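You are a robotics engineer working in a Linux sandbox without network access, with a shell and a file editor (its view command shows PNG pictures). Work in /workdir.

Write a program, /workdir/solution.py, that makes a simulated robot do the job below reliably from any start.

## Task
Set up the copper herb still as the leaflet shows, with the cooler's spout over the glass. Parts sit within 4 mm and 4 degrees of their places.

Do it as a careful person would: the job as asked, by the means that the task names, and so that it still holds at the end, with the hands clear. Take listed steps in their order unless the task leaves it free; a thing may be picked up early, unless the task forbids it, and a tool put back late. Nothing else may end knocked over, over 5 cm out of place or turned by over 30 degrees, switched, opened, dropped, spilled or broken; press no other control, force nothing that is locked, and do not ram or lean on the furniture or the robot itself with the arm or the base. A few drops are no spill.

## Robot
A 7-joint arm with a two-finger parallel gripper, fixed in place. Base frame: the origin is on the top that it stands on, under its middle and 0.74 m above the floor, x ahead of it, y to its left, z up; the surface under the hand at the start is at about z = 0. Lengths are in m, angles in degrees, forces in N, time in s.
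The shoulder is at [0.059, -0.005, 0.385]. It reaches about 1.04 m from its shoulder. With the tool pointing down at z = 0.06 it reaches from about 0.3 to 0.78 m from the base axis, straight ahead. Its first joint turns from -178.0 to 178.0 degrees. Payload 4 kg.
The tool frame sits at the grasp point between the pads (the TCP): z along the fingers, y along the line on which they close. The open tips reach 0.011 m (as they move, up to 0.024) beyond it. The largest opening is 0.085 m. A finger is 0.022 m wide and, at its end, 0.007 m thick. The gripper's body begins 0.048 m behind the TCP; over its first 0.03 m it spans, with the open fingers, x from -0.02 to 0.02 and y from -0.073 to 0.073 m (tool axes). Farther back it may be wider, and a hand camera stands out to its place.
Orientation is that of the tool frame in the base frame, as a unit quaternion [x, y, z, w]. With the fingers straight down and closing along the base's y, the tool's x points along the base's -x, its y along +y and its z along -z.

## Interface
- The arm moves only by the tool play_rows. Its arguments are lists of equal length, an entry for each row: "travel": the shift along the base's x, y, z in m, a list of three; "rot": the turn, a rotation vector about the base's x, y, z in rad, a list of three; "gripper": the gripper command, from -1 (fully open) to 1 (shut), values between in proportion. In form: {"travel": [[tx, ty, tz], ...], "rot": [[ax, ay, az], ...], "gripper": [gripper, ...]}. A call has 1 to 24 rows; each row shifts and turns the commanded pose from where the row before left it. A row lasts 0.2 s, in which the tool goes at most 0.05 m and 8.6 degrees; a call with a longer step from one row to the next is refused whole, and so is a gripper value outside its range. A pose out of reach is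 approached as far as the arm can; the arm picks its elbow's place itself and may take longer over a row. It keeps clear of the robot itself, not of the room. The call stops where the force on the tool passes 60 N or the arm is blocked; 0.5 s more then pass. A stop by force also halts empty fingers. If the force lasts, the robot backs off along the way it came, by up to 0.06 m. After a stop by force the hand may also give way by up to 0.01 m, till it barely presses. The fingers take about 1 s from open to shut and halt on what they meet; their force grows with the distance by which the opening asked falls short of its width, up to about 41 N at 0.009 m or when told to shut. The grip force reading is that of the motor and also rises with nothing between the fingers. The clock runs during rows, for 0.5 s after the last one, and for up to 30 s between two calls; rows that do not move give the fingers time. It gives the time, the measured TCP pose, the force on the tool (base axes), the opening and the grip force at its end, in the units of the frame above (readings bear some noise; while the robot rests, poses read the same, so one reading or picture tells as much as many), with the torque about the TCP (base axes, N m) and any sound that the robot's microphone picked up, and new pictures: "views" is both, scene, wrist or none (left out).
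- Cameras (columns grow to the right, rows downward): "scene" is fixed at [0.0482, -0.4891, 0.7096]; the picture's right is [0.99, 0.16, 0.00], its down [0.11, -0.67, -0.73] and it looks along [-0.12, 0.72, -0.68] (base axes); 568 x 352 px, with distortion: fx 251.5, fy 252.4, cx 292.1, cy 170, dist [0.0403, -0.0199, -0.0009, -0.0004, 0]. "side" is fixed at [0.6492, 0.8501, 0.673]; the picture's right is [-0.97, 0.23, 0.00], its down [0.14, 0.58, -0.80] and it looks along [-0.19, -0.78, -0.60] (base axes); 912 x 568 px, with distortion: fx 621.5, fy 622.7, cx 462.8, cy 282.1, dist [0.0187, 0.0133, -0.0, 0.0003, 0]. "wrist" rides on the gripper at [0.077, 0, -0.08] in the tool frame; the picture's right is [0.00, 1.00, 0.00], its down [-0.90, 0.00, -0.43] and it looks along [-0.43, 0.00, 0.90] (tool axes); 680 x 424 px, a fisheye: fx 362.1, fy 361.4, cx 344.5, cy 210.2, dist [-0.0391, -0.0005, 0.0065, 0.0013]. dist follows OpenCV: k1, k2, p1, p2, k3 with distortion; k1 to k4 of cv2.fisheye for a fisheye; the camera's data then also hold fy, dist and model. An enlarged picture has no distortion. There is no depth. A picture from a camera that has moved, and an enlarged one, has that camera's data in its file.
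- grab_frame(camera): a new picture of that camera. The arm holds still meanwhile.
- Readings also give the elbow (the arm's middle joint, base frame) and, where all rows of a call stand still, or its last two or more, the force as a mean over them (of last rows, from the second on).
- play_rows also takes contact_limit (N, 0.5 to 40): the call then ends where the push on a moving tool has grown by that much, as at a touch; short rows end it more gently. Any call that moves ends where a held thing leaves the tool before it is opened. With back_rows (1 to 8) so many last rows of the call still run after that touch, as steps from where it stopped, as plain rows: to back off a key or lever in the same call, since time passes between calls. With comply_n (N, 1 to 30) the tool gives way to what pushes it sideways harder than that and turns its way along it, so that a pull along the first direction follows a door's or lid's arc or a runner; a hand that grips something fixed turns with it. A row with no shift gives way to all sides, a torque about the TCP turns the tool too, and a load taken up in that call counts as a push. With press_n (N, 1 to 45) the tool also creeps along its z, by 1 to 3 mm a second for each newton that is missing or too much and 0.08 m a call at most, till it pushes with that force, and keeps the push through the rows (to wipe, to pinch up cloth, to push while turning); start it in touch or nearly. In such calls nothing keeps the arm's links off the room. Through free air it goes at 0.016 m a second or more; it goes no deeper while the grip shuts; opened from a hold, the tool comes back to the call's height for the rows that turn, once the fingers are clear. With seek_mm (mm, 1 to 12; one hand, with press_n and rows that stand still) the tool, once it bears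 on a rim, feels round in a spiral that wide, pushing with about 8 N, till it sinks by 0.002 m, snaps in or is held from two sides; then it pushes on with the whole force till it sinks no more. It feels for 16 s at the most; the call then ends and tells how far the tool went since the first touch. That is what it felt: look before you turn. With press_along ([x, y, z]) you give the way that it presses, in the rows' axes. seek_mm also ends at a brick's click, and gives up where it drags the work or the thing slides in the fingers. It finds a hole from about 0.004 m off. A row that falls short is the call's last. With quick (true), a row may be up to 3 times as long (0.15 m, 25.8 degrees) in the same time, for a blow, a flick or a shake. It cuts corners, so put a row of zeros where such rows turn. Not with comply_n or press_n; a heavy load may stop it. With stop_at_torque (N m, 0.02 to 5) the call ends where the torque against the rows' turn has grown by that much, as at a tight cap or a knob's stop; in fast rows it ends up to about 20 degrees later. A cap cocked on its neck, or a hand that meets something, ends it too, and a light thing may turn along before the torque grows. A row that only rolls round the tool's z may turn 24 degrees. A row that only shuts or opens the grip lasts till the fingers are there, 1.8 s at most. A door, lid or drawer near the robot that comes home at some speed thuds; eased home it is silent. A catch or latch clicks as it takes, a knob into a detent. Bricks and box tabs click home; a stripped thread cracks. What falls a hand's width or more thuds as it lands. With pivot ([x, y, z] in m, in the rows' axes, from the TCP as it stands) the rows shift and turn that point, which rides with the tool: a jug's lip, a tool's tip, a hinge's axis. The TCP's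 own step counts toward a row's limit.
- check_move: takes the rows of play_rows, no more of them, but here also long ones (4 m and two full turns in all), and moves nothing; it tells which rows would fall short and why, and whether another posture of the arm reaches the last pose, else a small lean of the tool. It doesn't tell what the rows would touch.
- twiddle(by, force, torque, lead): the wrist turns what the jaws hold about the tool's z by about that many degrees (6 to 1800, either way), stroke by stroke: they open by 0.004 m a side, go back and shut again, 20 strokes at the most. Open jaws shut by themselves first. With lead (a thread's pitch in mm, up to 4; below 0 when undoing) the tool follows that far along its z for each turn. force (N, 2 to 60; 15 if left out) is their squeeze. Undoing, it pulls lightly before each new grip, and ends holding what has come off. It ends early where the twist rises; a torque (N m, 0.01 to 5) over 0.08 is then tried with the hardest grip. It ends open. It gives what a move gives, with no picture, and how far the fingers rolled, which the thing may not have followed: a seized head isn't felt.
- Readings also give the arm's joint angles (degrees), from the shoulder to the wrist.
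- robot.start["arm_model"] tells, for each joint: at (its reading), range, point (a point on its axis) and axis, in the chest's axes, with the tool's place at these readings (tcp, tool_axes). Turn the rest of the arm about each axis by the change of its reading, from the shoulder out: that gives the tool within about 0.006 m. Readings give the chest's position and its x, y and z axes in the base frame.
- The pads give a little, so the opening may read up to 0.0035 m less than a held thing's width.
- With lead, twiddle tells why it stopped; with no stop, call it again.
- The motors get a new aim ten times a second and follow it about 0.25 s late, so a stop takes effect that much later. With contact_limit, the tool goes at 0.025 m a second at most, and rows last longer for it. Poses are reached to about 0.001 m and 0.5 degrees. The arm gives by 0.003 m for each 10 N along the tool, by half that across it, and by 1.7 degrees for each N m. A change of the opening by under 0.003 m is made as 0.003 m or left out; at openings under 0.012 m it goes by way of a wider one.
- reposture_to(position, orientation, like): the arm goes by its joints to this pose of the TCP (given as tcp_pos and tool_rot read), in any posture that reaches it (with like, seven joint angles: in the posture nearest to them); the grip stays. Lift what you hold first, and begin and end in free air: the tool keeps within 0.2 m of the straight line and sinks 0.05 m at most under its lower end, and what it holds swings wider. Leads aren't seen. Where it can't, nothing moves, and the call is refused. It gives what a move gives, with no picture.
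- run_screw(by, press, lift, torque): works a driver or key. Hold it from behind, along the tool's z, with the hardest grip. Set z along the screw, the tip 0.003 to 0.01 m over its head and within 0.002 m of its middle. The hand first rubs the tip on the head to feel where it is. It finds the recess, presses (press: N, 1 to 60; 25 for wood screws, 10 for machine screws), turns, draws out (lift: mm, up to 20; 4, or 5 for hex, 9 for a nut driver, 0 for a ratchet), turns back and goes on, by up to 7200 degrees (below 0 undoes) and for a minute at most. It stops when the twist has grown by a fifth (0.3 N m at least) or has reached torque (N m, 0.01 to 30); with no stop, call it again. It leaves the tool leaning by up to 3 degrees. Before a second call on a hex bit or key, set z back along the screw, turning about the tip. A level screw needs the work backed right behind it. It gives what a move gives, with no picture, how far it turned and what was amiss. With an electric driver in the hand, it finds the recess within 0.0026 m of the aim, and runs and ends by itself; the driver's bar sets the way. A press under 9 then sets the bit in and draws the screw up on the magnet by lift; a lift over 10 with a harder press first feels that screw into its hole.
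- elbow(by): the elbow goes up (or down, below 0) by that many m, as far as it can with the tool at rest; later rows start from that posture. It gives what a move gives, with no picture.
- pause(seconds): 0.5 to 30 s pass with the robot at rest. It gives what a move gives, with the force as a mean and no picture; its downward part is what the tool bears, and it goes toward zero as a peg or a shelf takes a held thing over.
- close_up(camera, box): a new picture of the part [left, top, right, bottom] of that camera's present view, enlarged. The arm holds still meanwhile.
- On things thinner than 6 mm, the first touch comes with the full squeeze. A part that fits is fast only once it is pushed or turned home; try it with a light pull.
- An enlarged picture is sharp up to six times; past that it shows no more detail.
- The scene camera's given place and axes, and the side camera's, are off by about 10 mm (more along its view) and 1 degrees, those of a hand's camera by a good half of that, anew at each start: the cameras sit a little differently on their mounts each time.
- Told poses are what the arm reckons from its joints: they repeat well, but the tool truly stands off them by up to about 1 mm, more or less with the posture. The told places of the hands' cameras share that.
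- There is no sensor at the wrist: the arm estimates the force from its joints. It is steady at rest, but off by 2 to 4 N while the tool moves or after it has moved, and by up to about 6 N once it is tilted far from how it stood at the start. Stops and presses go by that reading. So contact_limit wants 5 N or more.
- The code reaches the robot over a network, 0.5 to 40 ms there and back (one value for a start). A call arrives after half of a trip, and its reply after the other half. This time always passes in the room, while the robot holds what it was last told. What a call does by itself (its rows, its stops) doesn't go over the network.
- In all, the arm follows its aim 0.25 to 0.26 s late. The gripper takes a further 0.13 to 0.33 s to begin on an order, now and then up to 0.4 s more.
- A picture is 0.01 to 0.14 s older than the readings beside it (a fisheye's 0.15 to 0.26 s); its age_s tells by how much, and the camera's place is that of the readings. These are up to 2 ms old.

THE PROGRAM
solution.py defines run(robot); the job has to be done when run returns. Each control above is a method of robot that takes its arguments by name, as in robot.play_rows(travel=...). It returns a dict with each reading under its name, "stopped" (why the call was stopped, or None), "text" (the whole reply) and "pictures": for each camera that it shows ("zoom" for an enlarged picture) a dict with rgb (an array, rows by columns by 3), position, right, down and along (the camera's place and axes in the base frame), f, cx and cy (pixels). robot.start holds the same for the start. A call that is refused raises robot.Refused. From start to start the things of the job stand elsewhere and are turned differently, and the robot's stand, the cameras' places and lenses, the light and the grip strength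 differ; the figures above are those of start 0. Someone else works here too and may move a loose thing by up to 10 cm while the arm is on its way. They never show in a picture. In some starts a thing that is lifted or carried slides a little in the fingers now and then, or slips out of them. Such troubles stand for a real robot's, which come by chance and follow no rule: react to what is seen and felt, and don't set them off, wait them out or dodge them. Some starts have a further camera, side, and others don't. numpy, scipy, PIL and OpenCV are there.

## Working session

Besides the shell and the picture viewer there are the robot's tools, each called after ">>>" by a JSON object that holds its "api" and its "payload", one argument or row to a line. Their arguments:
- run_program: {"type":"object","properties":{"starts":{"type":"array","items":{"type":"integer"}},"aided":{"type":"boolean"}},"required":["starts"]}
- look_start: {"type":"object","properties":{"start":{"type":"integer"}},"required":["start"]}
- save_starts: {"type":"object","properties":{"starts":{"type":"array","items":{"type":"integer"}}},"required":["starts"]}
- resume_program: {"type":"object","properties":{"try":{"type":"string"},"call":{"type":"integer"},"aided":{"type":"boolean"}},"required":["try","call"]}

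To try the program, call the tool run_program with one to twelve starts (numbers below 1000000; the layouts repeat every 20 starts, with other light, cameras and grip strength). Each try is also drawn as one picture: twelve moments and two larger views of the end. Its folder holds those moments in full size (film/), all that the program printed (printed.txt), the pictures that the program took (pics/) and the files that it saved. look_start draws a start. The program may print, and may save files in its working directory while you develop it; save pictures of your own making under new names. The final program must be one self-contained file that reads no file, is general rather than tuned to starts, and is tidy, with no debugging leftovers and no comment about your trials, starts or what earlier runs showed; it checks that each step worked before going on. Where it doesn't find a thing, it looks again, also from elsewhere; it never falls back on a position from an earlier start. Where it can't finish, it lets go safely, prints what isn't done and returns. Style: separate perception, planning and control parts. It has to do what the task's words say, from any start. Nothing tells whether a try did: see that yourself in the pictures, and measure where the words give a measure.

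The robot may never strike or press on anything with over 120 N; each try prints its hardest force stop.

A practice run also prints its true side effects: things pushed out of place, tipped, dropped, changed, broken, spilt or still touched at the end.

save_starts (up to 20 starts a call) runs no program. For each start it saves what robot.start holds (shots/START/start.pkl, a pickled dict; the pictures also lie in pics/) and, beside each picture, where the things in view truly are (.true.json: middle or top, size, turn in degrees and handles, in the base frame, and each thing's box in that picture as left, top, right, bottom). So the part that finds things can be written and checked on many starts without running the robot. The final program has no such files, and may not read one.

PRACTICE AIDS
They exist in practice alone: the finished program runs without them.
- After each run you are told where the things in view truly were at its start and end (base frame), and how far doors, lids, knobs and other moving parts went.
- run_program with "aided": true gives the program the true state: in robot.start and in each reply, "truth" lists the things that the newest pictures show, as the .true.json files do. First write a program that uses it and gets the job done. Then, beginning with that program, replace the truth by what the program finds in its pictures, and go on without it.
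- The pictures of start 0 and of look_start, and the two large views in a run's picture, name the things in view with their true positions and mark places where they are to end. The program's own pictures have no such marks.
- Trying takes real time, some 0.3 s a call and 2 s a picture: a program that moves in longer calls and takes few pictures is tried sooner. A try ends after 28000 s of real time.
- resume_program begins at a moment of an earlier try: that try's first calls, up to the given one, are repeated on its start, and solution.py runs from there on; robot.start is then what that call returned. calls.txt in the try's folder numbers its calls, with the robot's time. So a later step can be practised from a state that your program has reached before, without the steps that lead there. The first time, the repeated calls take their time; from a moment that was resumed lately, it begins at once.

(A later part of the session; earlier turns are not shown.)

View /workdir/v/a.jpg

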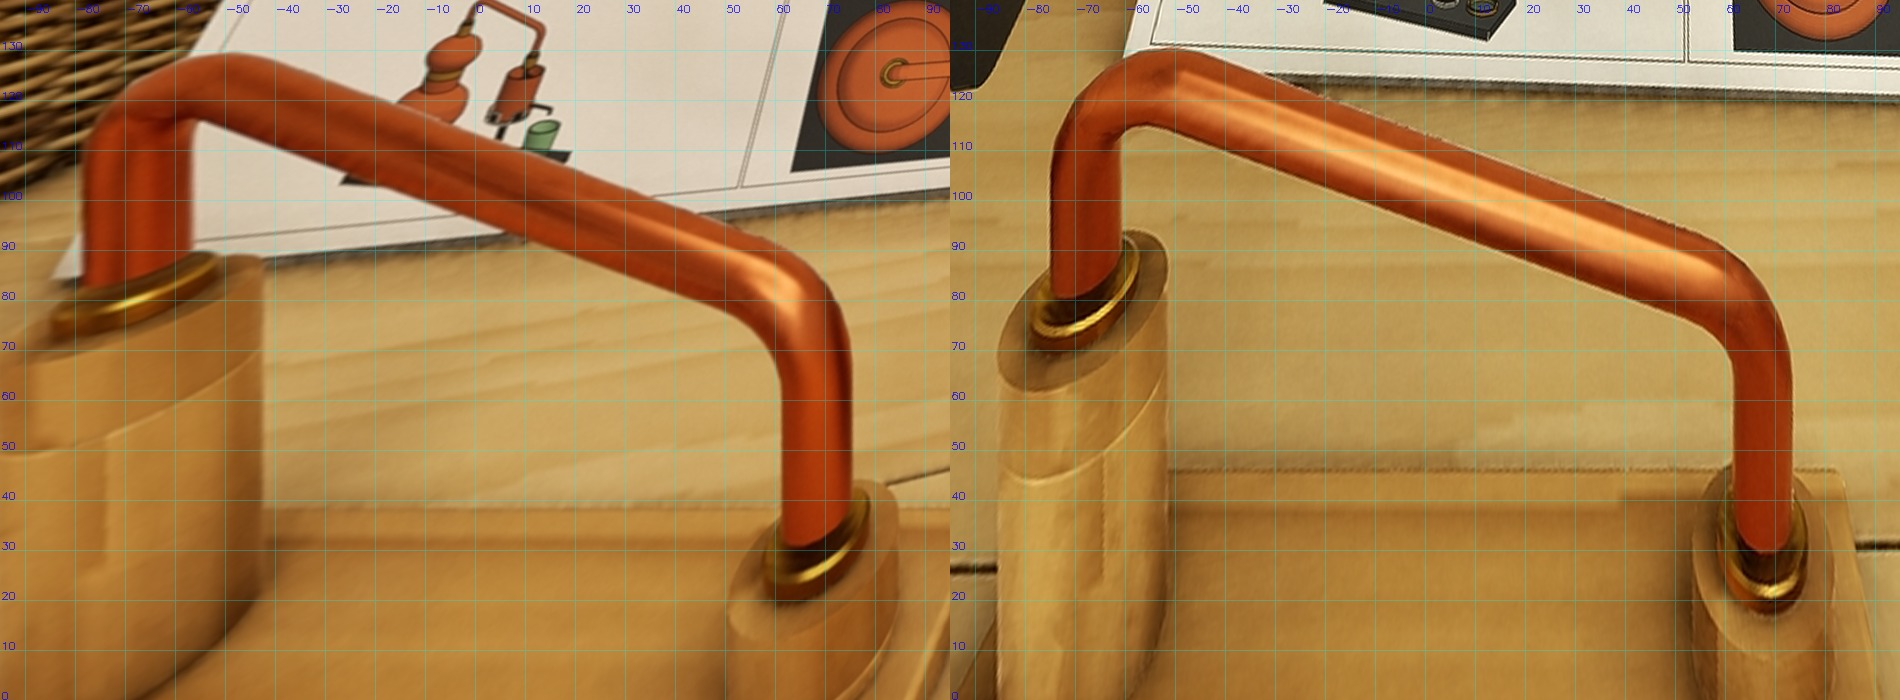

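```bash
cd /workdir && ls -la . src dev
```

```text
.:
total 56
drwxr-xr-x  9 agent agent 4096 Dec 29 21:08 .
drwxr-xr-x 22 root  root  4096 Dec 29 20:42 ..
drwxr-xr-x  2 agent agent 4096 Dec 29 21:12 dev
drwxr-xr-x  2 agent agent 4096 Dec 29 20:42 pics
drwxr-xr-x  8 agent agent 4096 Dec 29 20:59 runs
drwxr-xr-x 22 agent agent 4096 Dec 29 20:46 shots
-rw-r--r--  1 agent agent 8244 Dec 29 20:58 solution.py
drwxr-xr-x  2 agent agent 4096 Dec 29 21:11 src
drwxr-xr-x  3 agent agent 4096 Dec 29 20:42 start0
-rw-r--r--  1 agent agent  733 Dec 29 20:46 tools_dump.py
drwxr-xr-x  2 agent agent 4096 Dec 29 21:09 v

dev:
total 56
drwxr-xr-x 2 agent agent 4096 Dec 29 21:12 .
drwxr-xr-x 9 agent agent 4096 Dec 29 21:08 ..
-rw-r--r-- 1 agent agent 2790 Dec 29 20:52 cal0.py
-rw-r--r-- 1 agent agent 3061 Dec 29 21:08 meas.py
-rw-r--r-- 1 agent agent 4693 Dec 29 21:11 meas2.py
-rw-r--r-- 1 agent agent 1260 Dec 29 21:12 meas3.py
-rw-r--r-- 1 agent agent  807 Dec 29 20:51 mont.py
-rw-r--r-- 1 agent agent 5952 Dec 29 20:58 probe_lib.py
-rw-r--r-- 1 agent agent 1694 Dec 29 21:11 shapes0.py
-rw-r--r-- 1 agent agent  597 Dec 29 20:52 t_mount.py
-rw-r--r-- 1 agent agent 1561 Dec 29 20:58 t_sim.py
-rw-r--r-- 1 agent agent  595 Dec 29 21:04 t_v.py

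src:
total 28
drwxr-xr-x 2 agent agent 4096 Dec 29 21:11 .
drwxr-xr-x 9 agent agent 4096 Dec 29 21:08 ..
-rw-r--r-- 1 agent agent 9941 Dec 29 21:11 10_geometry.py
-rw-r--r-- 1 agent agent 7548 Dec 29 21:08 30_views.py
```

```bash
cd /workdir && cat src/10_geometry.py src/30_views.py
```

```text
import itertools
from dataclasses import dataclass

import cv2
import numpy as np
from scipy import ndimage
from scipy.optimize import least_squares
from scipy.spatial.transform import Rotation

MM = 1e-3
DEG = np.pi / 180
EX, EY, EZ = np.eye(3)


# ======================================================================================
# Geometry: poses are 4 x 4 matrices, lengths are in metres and angles in radians
# ======================================================================================

def unit(v):
    return v / np.maximum(np.linalg.norm(v, axis=-1, keepdims=True), 1e-12)


def wrap(angle):
    return (angle + np.pi) % (2 * np.pi) - np.pi


def turn(rotvec):
    return cv2.Rodrigues(np.asarray(rotvec, float))[0]


def rotvec_of(matrix):
    return Rotation.from_matrix(matrix).as_rotvec()


def pose_of(position=(0, 0, 0), rotation=np.eye(3)):
    pose = np.eye(4)
    pose[:3, :3], pose[:3, 3] = rotation, position
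    return pose


def upright(x, y, z=0.0, yaw=0.0):
    return pose_of((x, y, z), turn(yaw * EZ))


def inverse(pose):
    return pose_of(-pose[:3, :3].T @ pose[:3, 3], pose[:3, :3].T)


def apply(pose, points):
    return np.asarray(points) @ pose[:3, :3].T + pose[:3, 3]


def shifted(pose, shift):
    return pose_of(pose[:3, 3] + shift, pose[:3, :3])


def turned(pose, rotvec, pivot):
    rotation = turn(rotvec)
    return pose_of(pivot + rotation @ (pose[:3, 3] - pivot), rotation @ pose[:3, :3])


def yaw_of(pose):
    return np.arctan2(pose[1, 0], pose[0, 0])


def lean_of(pose):
    return np.arccos(np.clip(pose[2, 2], -1, 1))


def heading(angle):
    return np.array([np.cos(angle), np.sin(angle), 0.0])


def gap_between(a, b):
    """Distance and angle between two poses."""
    return np.linalg.norm(a[:3, 3] - b[:3, 3]), np.linalg.norm(rotvec_of(a[:3, :3] @ b[:3, :3].T))


# ======================================================================================
# Shapes: solids that know their inside, their surface and their outline from any eye
# ======================================================================================

def ring_points(radius, z, spacing):
    """Points on a circle about the z axis, and their outward directions."""
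    count = max(12, int(2 * np.pi * radius / spacing))
    angle = (np.arange(count) + 0.5) * 2 * np.pi / count
    out = np.column_stack([np.cos(angle), np.sin(angle), np.zeros(count)])
    return radius * out + z * EZ, out


def line_points(a, b, spacing):
    count = max(1, int(round(np.linalg.norm(b - a) / spacing)))
    return a + np.outer((np.arange(count) + 0.5) / count, b - a)


class Lathe:
    """A solid of revolution. The profile (r, z in mm) runs anticlockwise round its section."""
    CELL = 0.25 * MM

    def __init__(self, profile, at=(0, 0, 0), creases=(), sides=True, clear=False):
        self.profile = np.array(profile, float) * MM
        self.at = np.array(at, float) * MM
        self.creases, self.sides, self.clear = creases, sides, clear
        self.low, (radius, high) = self.profile[:, 1].min(), self.profile.max(axis=0)
        self.centre = self.at + EZ * (self.low + high) / 2
        self.bound = np.hypot(radius, (high - self.low) / 2)
        cells = (self.profile - (0, self.low)) / self.CELL
        self.section = np.zeros((int(cells[:, 1].max()) + 4, int(cells[:, 0].max()) + 3), np.uint8)
        cv2.fillPoly(self.section, [np.round(cells + (0, 1)).astype(np.int32)], 1)
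        step = np.roll(self.profile, -1, axis=0) - self.profile
        self.normals = unit(np.column_stack([step[:, 1], -step[:, 0]]))

    def inside(self, points):
        p = points - self.at
        rows, columns = self.section.shape
        column = np.minimum(np.hypot(p[..., 0], p[..., 1]) / self.CELL + 0.5, columns - 1)
        row = np.clip((p[..., 2] - self.low) / self.CELL + 1.5, 0, rows - 1)
        return self.section[row.astype(int), column.astype(int)] > 0

    def surface(self, spacing):
        rings = []
        for a, b in zip(self.profile, np.roll(self.profile, -1, axis=0)):
            for r, z in np.vstack([a, line_points(a, b, spacing)]):
                rings.append(ring_points(r, z, spacing)[0])
        return np.vstack(rings) + self.at

    def outline(self, eye, spacing):
        """Yields (points, tangents, outward normals) of the edges that an eye might see."""
        eye = eye - self.at
        for i, (r, z) in enumerate(self.profile):
            if r == 0:
                continue
            points, out = ring_points(r, z, spacing)
            before, after = (n[0] * out + n[1] * EZ for n in self.normals[[i - 1, i]])
            front_before, front_after = (np.sum(n * (eye - points), axis=1) > 0 for n in (before, after))
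            keep = front_before | front_after if i in self.creases else front_before != front_after
            keep |= self.clear and i in self.creases
            yield points[keep] + self.at, np.cross(EZ, out[keep]), unit(before + after)[keep]
        if not self.sides:
            return
        bearing, offset = np.arctan2(eye[1], eye[0]), np.hypot(eye[0], eye[1])
        for a, b, n in zip(self.profile, np.roll(self.profile, -1, axis=0), self.normals):
            facing = n[0] * a[0] + n[1] * (a[1] - eye[2])
            if n[0] <= 0 or abs(facing) >= n[0] * offset or np.linalg.norm(b - a) < 2 * MM:
                continue
            for sign in (-1, 1):
                out = heading(bearing + sign * np.arccos(facing / (n[0] * offset)))
                start, end = a[0] * out + a[1] * EZ, b[0] * out + b[1] * EZ
                points = line_points(start, end, spacing)
                ones = np.ones((len(points), 1))
                yield points + self.at, ones * unit(end - start), ones * (n[0] * out + n[1] * EZ)


class Tube:
    """A round bar along a path (mm)."""
    clear = False

    def __init__(self, path, radius):
        self.path, self.radius = np.array(path, float) * MM, radius * MM
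        self.centre = (self.path.min(axis=0) + self.path.max(axis=0)) / 2
        self.bound = np.linalg.norm(self.path - self.centre, axis=1).max() + self.radius

    def inside(self, points):
        hit = np.zeros(points.shape[:-1], bool)
        for a, b in zip(self.path, self.path[1:]):
            share = np.clip((points - a) @ (b - a) / np.sum((b - a) ** 2), 0, 1)
            hit |= np.sum((points - a - share[..., None] * (b - a)) ** 2, axis=-1) < self.radius ** 2
        return hit

    def surface(self, spacing):
        axis = np.vstack([line_points(a, b, spacing) for a, b in zip(self.path, self.path[1:])])
        return np.vstack([axis + self.radius * out for out in np.vstack([np.eye(3), -np.eye(3)])])

    def outline(self, eye, spacing):
        for a, b in zip(self.path, self.path[1:]):
            axis, along = line_points(a, b, spacing), unit(b - a)
            across = (eye - axis) - np.outer((eye - axis) @ along, along)
            sine = np.minimum(self.radius / np.linalg.norm(across, axis=1, keepdims=True), 1)
            keep = np.abs(unit(eye - axis) @ along) < 0.96
            for sign in (-1, 1):
                out = sine * unit(across) + sign * np.sqrt(1 - sine ** 2) * np.cross(along, unit(across))
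                yield (axis + self.radius * out)[keep], np.tile(along, (keep.sum(), 1)), out[keep]


class Block:
    """A box between two corners (mm), turned about the z axis by yaw (degrees)."""
    clear = False

    def __init__(self, low, high, yaw=0.0, edges=True):
        low, high = np.array(low, float) * MM, np.array(high, float) * MM
        self.axes, self.edges = turn(yaw * DEG * EZ), edges
        self.centre, self.half = self.axes @ (low + high) / 2, np.abs(high - low) / 2
        self.bound = np.linalg.norm(self.half)

    def inside(self, points):
        return np.all(np.abs((points - self.centre) @ self.axes) < self.half, axis=-1)

    def surface(self, spacing):
        ticks = [np.linspace(-h, h, int(np.ceil(2 * h / spacing)) + 1) for h in self.half]
        grid = np.stack(np.meshgrid(*ticks), axis=-1).reshape(-1, 3)
        return grid[np.any(np.abs(grid) > self.half - 1e-9, axis=1)] @ self.axes.T + self.centre

    def outline(self, eye, spacing):
        if not self.edges:
            return
        for k, s, t in itertools.product(range(3), (-1, 1), (-1, 1)):
            i, j = (k + 1) % 3, (k + 2) % 3
            first, second, along = s * self.axes[:, i], t * self.axes[:, j], self.axes[:, k]
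            middle = self.centre + first * self.half[i] + second * self.half[j]
            if (first @ (eye - middle) > 0) != (second @ (eye - middle) > 0):
                points = line_points(middle - along * self.half[k], middle + along * self.half[k], spacing)
                ones = np.ones((len(points), 1))
                yield points, ones * along, ones * unit(first + second)


def hidden(points, eye, bodies):
    """Which points are hidden from the eye by the bodies, a list of (solids, pose)."""
    blocked = np.zeros(len(points), bool)
    for solids, pose in bodies:
        start, local_eye = apply(inverse(pose), points), apply(inverse(pose), eye)
        ray, length = unit(local_eye - start), np.linalg.norm(local_eye - start, axis=1)
        for solid in solids:
            nearest = np.sum((solid.centre - start) * ray, axis=1)
            chord = solid.bound ** 2 - np.sum((solid.centre - start) ** 2, axis=1) + nearest ** 2
            half = np.sqrt(np.maximum(chord, 0))
            near, far = np.maximum(nearest - half, 0), np.minimum(nearest + half, length)
            test = np.flatnonzero((chord > 0) & (near < far) & ~blocked)
            if solid.clear or not len(test):
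                continue
            steps = np.linspace(0, 1, int(np.clip(solid.bound / (0.7 * MM), 12, 90)))
            depth = near[test, None] + np.outer(far[test] - near[test], steps)
            blocked[test] = solid.inside(start[test, None] + depth[..., None] * ray[test, None]).any(axis=1)
    return blocked


# ======================================================================================
# Perception: pictures, outlines and pose fitting
# ======================================================================================

class Mount:
    """How the hand camera truly sits, as a correction of the pose that its pictures tell."""
    PITCH = np.arcsin(0.43)
    NOMINAL = pose_of((0.0768, 0, -0.08), np.column_stack([
        EY, (-np.cos(PITCH), 0, -np.sin(PITCH)), (-np.sin(PITCH), 0, np.cos(PITCH))]))

    def __init__(self):
        self.fix = np.eye(4)

    def adjust(self, step):
        self.fix = self.fix @ pose_of(step[:3], turn(step[3:]))


class View:
    """A picture of the hand camera, fisheye or enlarged, with the opening of the jaws."""

    def __init__(self, picture, mount, opening):
        self.rgb, self.mount, self.opening = picture["rgb"], mount, opening
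        axes = np.column_stack([picture[name] for name in ("right", "down", "along")])
        self.told = pose_of(picture["position"], Rotation.from_matrix(axes).as_matrix())
        self.tool = self.told @ inverse(Mount.NOMINAL)
        self.focal = np.array([picture["f"], picture.get("fy", picture["f"])])
        self.middle = np.array([picture["cx"], picture["cy"]])
        self.bend = np.array(picture["dist"]) if picture.get("model") == "fisheye" else None
        self.size = np.array(self.rgb.shape[1::-1])

    @property
    def pose(self):
        return self.told @ self.mount.fix

    @property
    def eye(self):
        return self.pose[:3, 3]

    def tones(self):
        """The colours on a scale on which edges in shadow count like edges in the light."""
        return cv2.GaussianBlur(np.log(self.rgb.astype(np.float32) + 30), (0, 0), 0.7)

    def stretch(self, angle):
        return np.polyval(np.r_[self.bend[::-1], 1], angle ** 2)

    def project(self, points):
        p = apply(inverse(self.pose), points)
        if self.bend is None:
            scale = 1 / np.maximum(p[..., 2], 1e-3)
        else:
            radius = np.maximum(np.hypot(p[..., 0], p[..., 1]), 1e-9)
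            angle = np.arctan2(radius, p[..., 2])
            scale = angle * self.stretch(angle) / radius
        return p[..., :2] * scale[..., None] * self.focal + self.middle

    def rays(self, pixels):
        """Unit rays through the pixels, in the camera's axes."""
        flat = (pixels - self.middle) / self.focal
        if self.bend is None:
            return unit(np.column_stack([flat, np.ones(len(flat))]))
        angle = radius = np.linalg.norm(flat, axis=1)
        for _ in range(6):
            angle = radius / self.stretch(angle)
        return np.column_stack([unit(flat) * np.sin(angle)[:, None], np.cos(angle)])

    def shows(self, pixels, margin=3):
        within = np.all((pixels >= margin) & (pixels <= self.size - 1 - margin), axis=-1)
        if self.bend is None:
            return within
        return within & (np.linalg.norm((pixels - self.middle) / self.focal, axis=-1) < 0.99)


class Outline:
    """The visible outline of a body in a view, and the picture's edges to either side of it."""
    STEP = 0.5

    def __init__(self, view, solids, pose, reach, others=(), spacing=2.5 * MM):
        self.view = view
        eye = apply(inverse(pose), view.eye)
        pieces = [piece for solid in solids for piece in solid.outline(eye, spacing)]
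        points, tangents, normals = (np.vstack(column) @ pose[:3, :3].T for column in zip(*pieces))
        points += pose[:3, 3]
        keep = view.shows(view.project(points))
        blockers = [(solids, pose), (hand_solids(view.opening), view.tool), *others]
        keep[keep] = ~hidden((points + 0.6 * MM * normals)[keep], view.eye, blockers)
        self.points = points[keep]
        self.pixels = view.project(self.points)
        slope = np.stack([view.project(self.points + 1e-5 * axis) - self.pixels for axis in np.eye(3)], -1) / 1e-5
        self.along = unit(np.einsum("nij,nj->ni", slope, tangents[keep]))
        self.across = self.along[:, ::-1] * (1, -1)
        self.gain = np.einsum("ni,nij->nj", self.across, slope)
        self.scale = np.linalg.norm(self.gain, axis=1)
        if len(self.points):
            self.scan(reach)

    def scan(self, reach):
        half = int(np.ceil((reach * self.scale.max() + 3) / self.STEP))
        self.offsets = np.arange(-half, half + 1) * self.STEP
        tones, colour = self.view.tones(), 0
        for slide in (-2.4, -1.2, 0, 1.2, 2.4):
            at = (self.pixels + slide * self.along)[:, None] + self.offsets[:, None] * self.across[:, None]
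            colour += cv2.remap(tones, at.astype(np.float32), None, cv2.INTER_CUBIC, borderMode=cv2.BORDER_REPLICATE)
        contrast = np.linalg.norm(ndimage.gaussian_filter1d(colour / 5, 1.2, axis=1, order=1), axis=2) / self.STEP
        self.contrast = contrast
        ridge = np.maximum(contrast - 0.8 * ndimage.uniform_filter1d(contrast, 17, axis=1), 0)
        self.strength = ridge / (ridge + 0.025)

    def shift_rates(self, motions):
        """Pixels by which each point crosses its edge, per unit of each (shift, turn, pivot)."""
        return np.column_stack([np.sum(self.gain * (shift + np.cross(spin, self.points - pivot)), axis=1)
                                for shift, spin, pivot in motions])

    def mount_rates(self):
        axes, zero = -self.view.pose[:3, :3].T, np.zeros(3)
        return self.shift_rates([(a, zero, zero) for a in axes] + [(zero, a, self.view.eye) for a in axes])

    def votes(self, shifts, slack):
        """Summed edge strength for each column of pixel shifts, allowing some slack (m)."""
        width = 2 * int(slack * np.median(self.scale) / self.STEP) + 1
        blurred = ndimage.maximum_filter1d(self.strength, width, axis=1)
        index = np.clip(np.round((shifts - self.offsets[0]) / self.STEP), 0, len(self.offsets) - 1)
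        return np.take_along_axis(blurred, index.astype(int), axis=1).sum(axis=0)

    def nearest_edges(self, expected, slack):
        """For each point the offset and the strength of the likeliest edge near the expected offset."""
        left, mid, right = self.contrast[:, :-2], self.contrast[:, 1:-1], self.contrast[:, 2:]
        spread = np.maximum(slack * self.scale, 0.8)[:, None]
        closeness = np.exp(-0.5 * ((self.offsets[1:-1] - expected[:, None]) / spread) ** 2)
        merit = ((mid >= left) & (mid > right)) * self.strength[:, 1:-1] * closeness
        rows, best = np.arange(len(merit)), merit.argmax(axis=1)
        a, b, c = left[rows, best], mid[rows, best], right[rows, best]
        offset = self.offsets[best + 1] + self.STEP * np.clip(0.5 * (c - a) / np.maximum(2 * b - a - c, 1e-9), -1, 1)
        return offset, merit[rows, best]


def solve_edges(outlines, rates, prior, slack, start=None):
    """The step that lays the outlines best on their edges, and each point's weight in it."""
    step = np.zeros(len(prior)) if start is None else start
    matrix = np.vstack(rates)
    noise = np.concatenate([np.hypot(0.5, 0.15 * MM * outline.scale) for outline in outlines])
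    for shrink in (2.0, 1.4, 1.0, 1.0, 1.0):
        found = [outline.nearest_edges(rate @ step, slack * shrink) for outline, rate in zip(outlines, rates)]
        offset, merit = (np.concatenate(column) for column in zip(*found))
        weighted = matrix * (merit / noise ** 2)[:, None]
        information = weighted.T @ matrix + np.diag(1 / np.square(prior))
        step = np.linalg.solve(information, weighted.T @ offset)
    return step, merit, information
```

```bash
cd /workdir && cat dev/probe_lib.py dev/shapes0.py dev/cal0.py
```

```text
import numpy as np, pickle, json
from scipy.spatial.transform import Rotation as Rot
def pose(r): return np.array(r['tcp_pos'],float), Rot.from_quat(r['tool_rot']).as_matrix()
def tool_R(az, tilt=0.0, tilt_az=None):
    """az: direction (deg) of tool x (camera side); tilt>0: fingers lean toward tilt_az (default: away from the camera side)"""
    a=np.radians(az); x=np.array([np.cos(a),np.sin(a),0]); z=np.array([0,0,-1.]); R=np.column_stack([x,np.cross(z,x),z])
    t=np.radians(az+180 if tilt_az is None else tilt_az); d=np.array([np.cos(t),np.sin(t),0])
    return Rot.from_rotvec(np.cross(z,d)*np.radians(tilt)).as_matrix()@R
class P:
    def __init__(s,robot):
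        s.robot=robot; s.r=robot.start; s.g=-1.0; s.log=[]
        s.keep(s.r,'start')
    def keep(s,r,tag):
        for c,p in (r.get('pictures') or {}).items():
            s.log.append(dict(tag=tag,cam=c,pic={k:v for k,v in p.items() if k!='rgb'},rgb=p['rgb'],tcp=s.r['tcp_pos'],rot=s.r['tool_rot'],q=s.r['joint angles'],w=s.r['grip_width'],truth=r.get('truth')))
    def show(s,tag=''):
        r=s.r; print(tag,'t',r['time'],'p',r['tcp_pos'],'rot',r['tool_rot'],'q',r['joint angles'],'F',r['wrist_force'],'w',r['grip_width'],r['gripper_force'],'STOP' if r['stopped'] else '',r['stopped'] or '')
    def line(s,p,R=None,step=0.04,astep=7.0,**kw):
        p0,R0=pose(s.r); R=R0 if R is None else R
        d=np.array(p)-p0; w=Rot.from_matrix(R@R0.T).as_rotvec()
        n=max(1,int(np.ceil(max(np.linalg.norm(d)/step,np.degrees(np.linalg.norm(w))/astep))))
        left=n
        while left>0:
            k=min(left,24); left-=k
            s.r=s.robot.play_rows(travel=[(d/n).tolist()]*k,rot=[(w/n).tolist()]*k,gripper=[s.g]*k,**kw)
            if s.r['stopped']: break
        return s.r
    def grip(s,g,n=1):
        s.g=g; s.r=s.robot.play_rows(travel=[[0,0,0]]*n,rot=[[0,0,0]]*n,gripper=[g]*n); return s.r
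    def snap(s,tag,cam='wrist'):
        r=s.robot.grab_frame(camera=cam); s.keep(r,tag); return r
    def zoom(s,tag,box,cam='wrist'):
        r=s.robot.close_up(camera=cam,box=[int(b) for b in box]); s.keep(r,tag); return r
    def save(s): pickle.dump(s.log,open('log.pkl','wb'))
def cam_pose(target,dist,az,elev):
    """tool pose such that the camera looks at target from azimuth az / elevation elev"""
    tilt=(90-elev)-25.3
    R=tool_R(az,tilt)
    look=R@np.array([-0.428,0,0.9038])
    c=np.array(target)-dist*look
    return c-R@np.array([0.077,0,-0.08]),R
class Kin:
    def __init__(s,st):
        m=st['arm_model']; o=np.array(st['chest position']); s.at=np.radians(m['at']); s.lim=np.radians(m['range'])
        s.pt=np.array(m['point'])+o; s.ax=np.array(m['axis']); s.ax/=np.linalg.norm(s.ax,axis=1)[:,None]
        s.tcp=np.array(m['tcp'])+o; s.R=np.array(m['tool_axes']).T
    def fk(s,q):
        R=np.eye(3); t=np.zeros(3); pts=[];axs=[]
        for p,a,d in zip(s.pt,s.ax,q-s.at):
            pts.append(R@p+t); axs.append(R@a)
            Q=Rot.from_rotvec(a*d).as_matrix(); t=t+R@(p-Q@p); R=R@Q
        return R@s.tcp+t,R@s.R,np.array(pts),np.array(axs)
    def ik(s,p,R,q):
        q=q.copy()
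        for i in range(60):
            pp,RR,pts,axs=s.fk(q); e=np.r_[p-pp,0.3*Rot.from_matrix(R@RR.T).as_rotvec()]
            if np.linalg.norm(e)<5e-4: return q
            J=np.vstack([np.cross(axs,pp-pts).T,0.3*axs.T]); dq=J.T@np.linalg.solve(J@J.T+1e-4*np.eye(6),e)
            q=np.clip(q+dq*min(1,0.3/abs(dq).max()),s.lim[:,0]+0.05,s.lim[:,1]-0.05)
        return None
def box_for(pic,X,rad):
    v=np.array(X)-pic['position']; c=np.array([v@pic[k] for k in('right','down','along')]); d=np.linalg.norm(c)
    if pic.get('model')=='fisheye':
        t=np.arccos(c[2]/d); u=c[:2]/np.hypot(*c[:2])*t*(1+pic['dist'][0]*t*t)
    else: u=c[:2]/c[2]
    u=u*pic['f']+[pic['cx'],pic['cy']]; h=rad/d*pic['f']
    H,W=pic['rgb'].shape[:2]
    return [max(0,u[0]-h),max(0,u[1]-h),min(W,u[0]+h),min(H,u[1]+h)]
def polar_move(s,p,az,tilt,**kw):
    """tilt as in tool_R; interpolate in cylindrical coordinates, tool azimuth relative to the bearing"""
    p0,R0=pose(s.r); S=np.array([0.06,0,0]); wrap=lambda a:(a+180)%360-180
    y=R0[:,1]; az0=np.degrees(np.arctan2(y[1],y[0]))+90; a=np.radians(az0); t0=np.degrees(np.arcsin(-R0[:,2]@[np.cos(a),np.sin(a),0]))
    def cyl(p): v=p-S; return np.array([np.hypot(v[0],v[1]),np.degrees(np.arctan2(v[1],v[0])),v[2]])
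    c0,c1=cyl(p0),cyl(np.array(p)); j7=s.r['joint angles'][6]; r0=j7+wrap(az0-c0[1]-j7); r1=wrap(az-c1[1])
    n=int(max(1,np.ceil(max(np.linalg.norm(np.array(p)-p0)*1.3/0.04,(abs(r1-r0+c1[1]-c0[1])+abs(tilt-t0))/7))))
    T=[];W=[];pp,RR=p0,R0
    for i in range(1,n+1):
        f=i/n;c=c0+(c1-c0)*f;b=np.radians(c[1]); q=S+[c[0]*np.cos(b),c[0]*np.sin(b),c[2]]; R=tool_R(c[1]+r0+(r1-r0)*f,t0+(tilt-t0)*f)
        T.append((q-pp).tolist()); W.append(Rot.from_matrix(R@RR.T).as_rotvec().tolist()); pp,RR=q,R
    for i in range(0,n,24):
        s.r=s.robot.play_rows(travel=T[i:i+24],rot=W[i:i+24],gripper=[s.g]*len(T[i:i+24]),**kw)
    return np.linalg.norm(pose(s.r)[0]-p)
wrap=lambda a:(a+180)%360-180
def nice_ik(K,p,R):
    b=np.arctan2(p[1],p[0]-0.06); rho=np.radians(wrap(np.degrees(np.arctan2(R[1,1],R[0,1])-b)+90))
    q=K.ik(p,R,np.array([b,0.6,0,1.5,0,1.0,np.clip(rho,-2.8,2.8)]))
    if q is None or q[3]>2.45 or abs(q[5])>1.95 or abs(q[2])>1.3 or abs(q[6])>2.85 or abs(q[4])>2: return None
    return q
def goto(s,K,p,R,safe=0.27):
    p=np.array(p,float); p0,R0=pose(s.r)
    if p0[2]<safe-0.005: s.line([p0[0],p0[1],safe])
    up=np.array([p[0],p[1],max(p[2],safe)]); q=nice_ik(K,up,R)
    if q is None: return False
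    try: s.r=s.robot.reposture_to(position=up.tolist(),orientation=Rot.from_matrix(R).as_quat().tolist(),like=np.degrees(q).tolist())
    except s.robot.Refused as e: print('refused',e); return False
    print('  dq',(np.array(s.r['joint angles'])-np.degrees(q)).round(0),np.degrees(q).round(0),s.r['time'])
    if up[2]>p[2]+0.002: s.line(p,R)
    return True
def hand_solids(opening):
    h = opening / 2 / MM
    tip = 11 + 13*np.sqrt(max(0,1-(opening/0.085)**2))
    out = [Block((-38, -45, -150), (38, 45, -48), edges=False)]
    for s in (-1, 1):
        out += [Block((-12, s * (h - 1), tip - 40), (12, s * (h + 12), tip+1), edges=False),
                Block((-20, s * (h - 1), -80), (20, s * (h + 32), tip - 36), edges=False)]
    return out
SH = dict(
 burner=[Lathe([(0,0),(24,0),(24,22),(22,24),(9,25),(9,31),(7.6,32),(4,32),(4,39.6),(0,40)],creases=(1,2,3,4))],
 stand=[Lathe([(40.2,0),(44.7,0),(44.7,12),(40.2,12)],creases=(0,1,2,3)),Lathe([(40.2,46),(44.7,46),(44.7,58),(41.2,58),(40.2,57)],creases=(0,1,2,3,4))],
 pot=[Lathe([(0,0),(38.5,0),(47.4,6.6),(55.2,26),(52.3,48.5),(44,59),(28,72),(28,94),(25.5,94),(25.5,60),(0,60)],creases=(6,7,8))],
 basket=[Lathe([(0,0),(23.2,0),(24.3,2),(24.3,28),(28.2,28),(28.2,43),(24.7,43),(23.6,42),(23.6,28),(0,28)],creases=(4,5,6,7))],
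 dome=[Lathe([(0,0),(22.2,0),(22.2,6),(29,9),(39,22),(41.1,31),(36.7,44.5),(30,53),(10.5,66),(10.5,88),(7.1,88),(5.1,86),(5.1,74),(0,74)],creases=(8,9,10,11))],
 glass=[Lathe([(0,0),(19.4,0),(24,68),(21.5,68),(17.8,7.7),(0,7.7)],creases=(1,2,3,4),clear=True)],
 cooler=[Lathe([(0,0),(29,0),(29,75),(27,75),(27,3),(0,3)],creases=(1,2,3)),Lathe([(0,88),(10.5,88),(10.5,105),(7.1,105),(5.1,103),(5.1,91),(0,91)],creases=(1,2,3,4))],
 bigring=[Lathe([(25,14),(39.2,14),(39.2,20),(37.4,22.5),(26.8,22.5),(25,20)],creases=(0,1,3,4))],
 smallring=[Lathe([(21.4,14),(26,14),(26,20),(22.8,20),(21.4,18.6)],creases=(0,1,2,3,4))],
 cradle=[Lathe([(0,96),(33.6,96),(33.6,100),(0,100)],creases=(2,)),Lathe([(0,14),(22,14),(22,18),(6.9,26),(6.9,96),(0,96)],creases=(1,2,3))],
)
import pickle, numpy as np, cv2, sys, time
from scipy.spatial.transform import Rotation as Rot
from scipy.optimize import least_squares
np.set_printoptions(precision=4,suppress=True,linewidth=200)
def rays(p,uv):
    x=(uv[:,0]-p['cx'])/p['f']; y=(uv[:,1]-p['cy'])/p.get('fy',p['f'])
    if p.get('model')=='fisheye':
        td=np.hypot(x,y); t=td.copy(); k=p['dist']
        for _ in range(8): t=td/(1+k[0]*t**2+k[1]*t**4+k[2]*t**6+k[3]*t**8)
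        s=np.sin(t)/np.maximum(td,1e-9); return np.c_[x*s,y*s,np.cos(t)]
    d=np.c_[x,y,np.ones_like(x)]; return d/np.linalg.norm(d,axis=1)[:,None]
def calib(E,verbose=True,free_pp=False):
    sift=cv2.SIFT_create(1500,contrastThreshold=0.015); F=[]
    for e in E:
        g=cv2.cvtColor(e['rgb'],cv2.COLOR_RGB2GRAY); m=np.full(g.shape,255,np.uint8); m[280:,:]=0
        k,d=sift.detectAndCompute(g,m); F.append((np.array([a.pt for a in k])-0.25,d))
    Rs=np.array([np.column_stack([e['pic'][k] for k in('right','down','along')]) for e in E]); Ps=np.array([e['pic']['position'] for e in E])
    I,J,UA,UB=[],[],[],[]
    bf=cv2.BFMatcher()
    for i in range(len(E)):
        for j in range(i+1,len(E)):
            if np.linalg.norm(Ps[i]-Ps[j])<0.03: continue
            m=[a for a,b in bf.knnMatch(F[i][1],F[j][1],k=2) if a.distance<0.75*b.distance]
            for a in m: I.append(i);J.append(j);UA.append(F[i][0][a.queryIdx]);UB.append(F[j][0][a.trainIdx])
    I,J,UA,UB=map(np.array,(I,J,UA,UB)); p=E[0]['pic']
    def geo(x):
        o=x[6:8] if free_pp else np.zeros(2)
        A=rays(p,UA-o);B=rays(p,UB-o)
        dR=Rot.from_rotvec(x[:3]).as_matrix(); R=Rs@dR; Pp=Ps+Rs@x[3:6]
        a=np.einsum('nij,nj->ni',R[I],A); b=np.einsum('nij,nj->ni',R[J],B); t=Pp[J]-Pp[I]
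        n=np.cross(a,b); nn=np.linalg.norm(n,axis=1); gap=(t*n).sum(1)/nn
        da=(np.cross(t,b)*n).sum(1)/nn**2; db=(np.cross(t,a)*n).sum(1)/nn**2
        return gap/np.hypot(da,db)*p['f'], Pp[I]+a*da[:,None],da,db
    x=np.zeros(8 if free_pp else 6)
    r,X,da,db=geo(x); ok=(abs(r)<15)&(da>0.1)&(db>0.1)&(da<1.2)
    for sc,th in((3,6),(1,2),(0.4,1.2),(0.3,1.0)):
        s=least_squares(lambda x:geo(x)[0][ok],x,loss='cauchy',f_scale=sc,x_scale=[.01]*3+[.005]*3+[1]*(len(x)-6)); x=s.x
        r,X,da,db=geo(x); ok=(abs(r)<th)&(da>0.1)&(db>0.1)&(da<1.2)
    if verbose:
        z=X[ok,2]; print(len(E),'views',ok.sum(),'of',len(ok),'rms',r[ok].std(),'rot deg',np.degrees(x[:3]),'t mm',x[3:6]*1e3,x[6:],'table z',np.median(z[abs(z)<0.005])*1e3)
    return x,X[ok]
if __name__=='__main__':
    L=pickle.load(open(sys.argv[1],'rb')); E=[e for e in L if e['cam']=='wrist' and not e['tag'].startswith('g')]
    t=time.time();calib(E); print(time.time()-t); calib(E,free_pp=True); calib(E[:9]); calib(E[2:5]+E[9:11]); calib(E[7:]); calib(E[::2]); calib(E[1::2])
```

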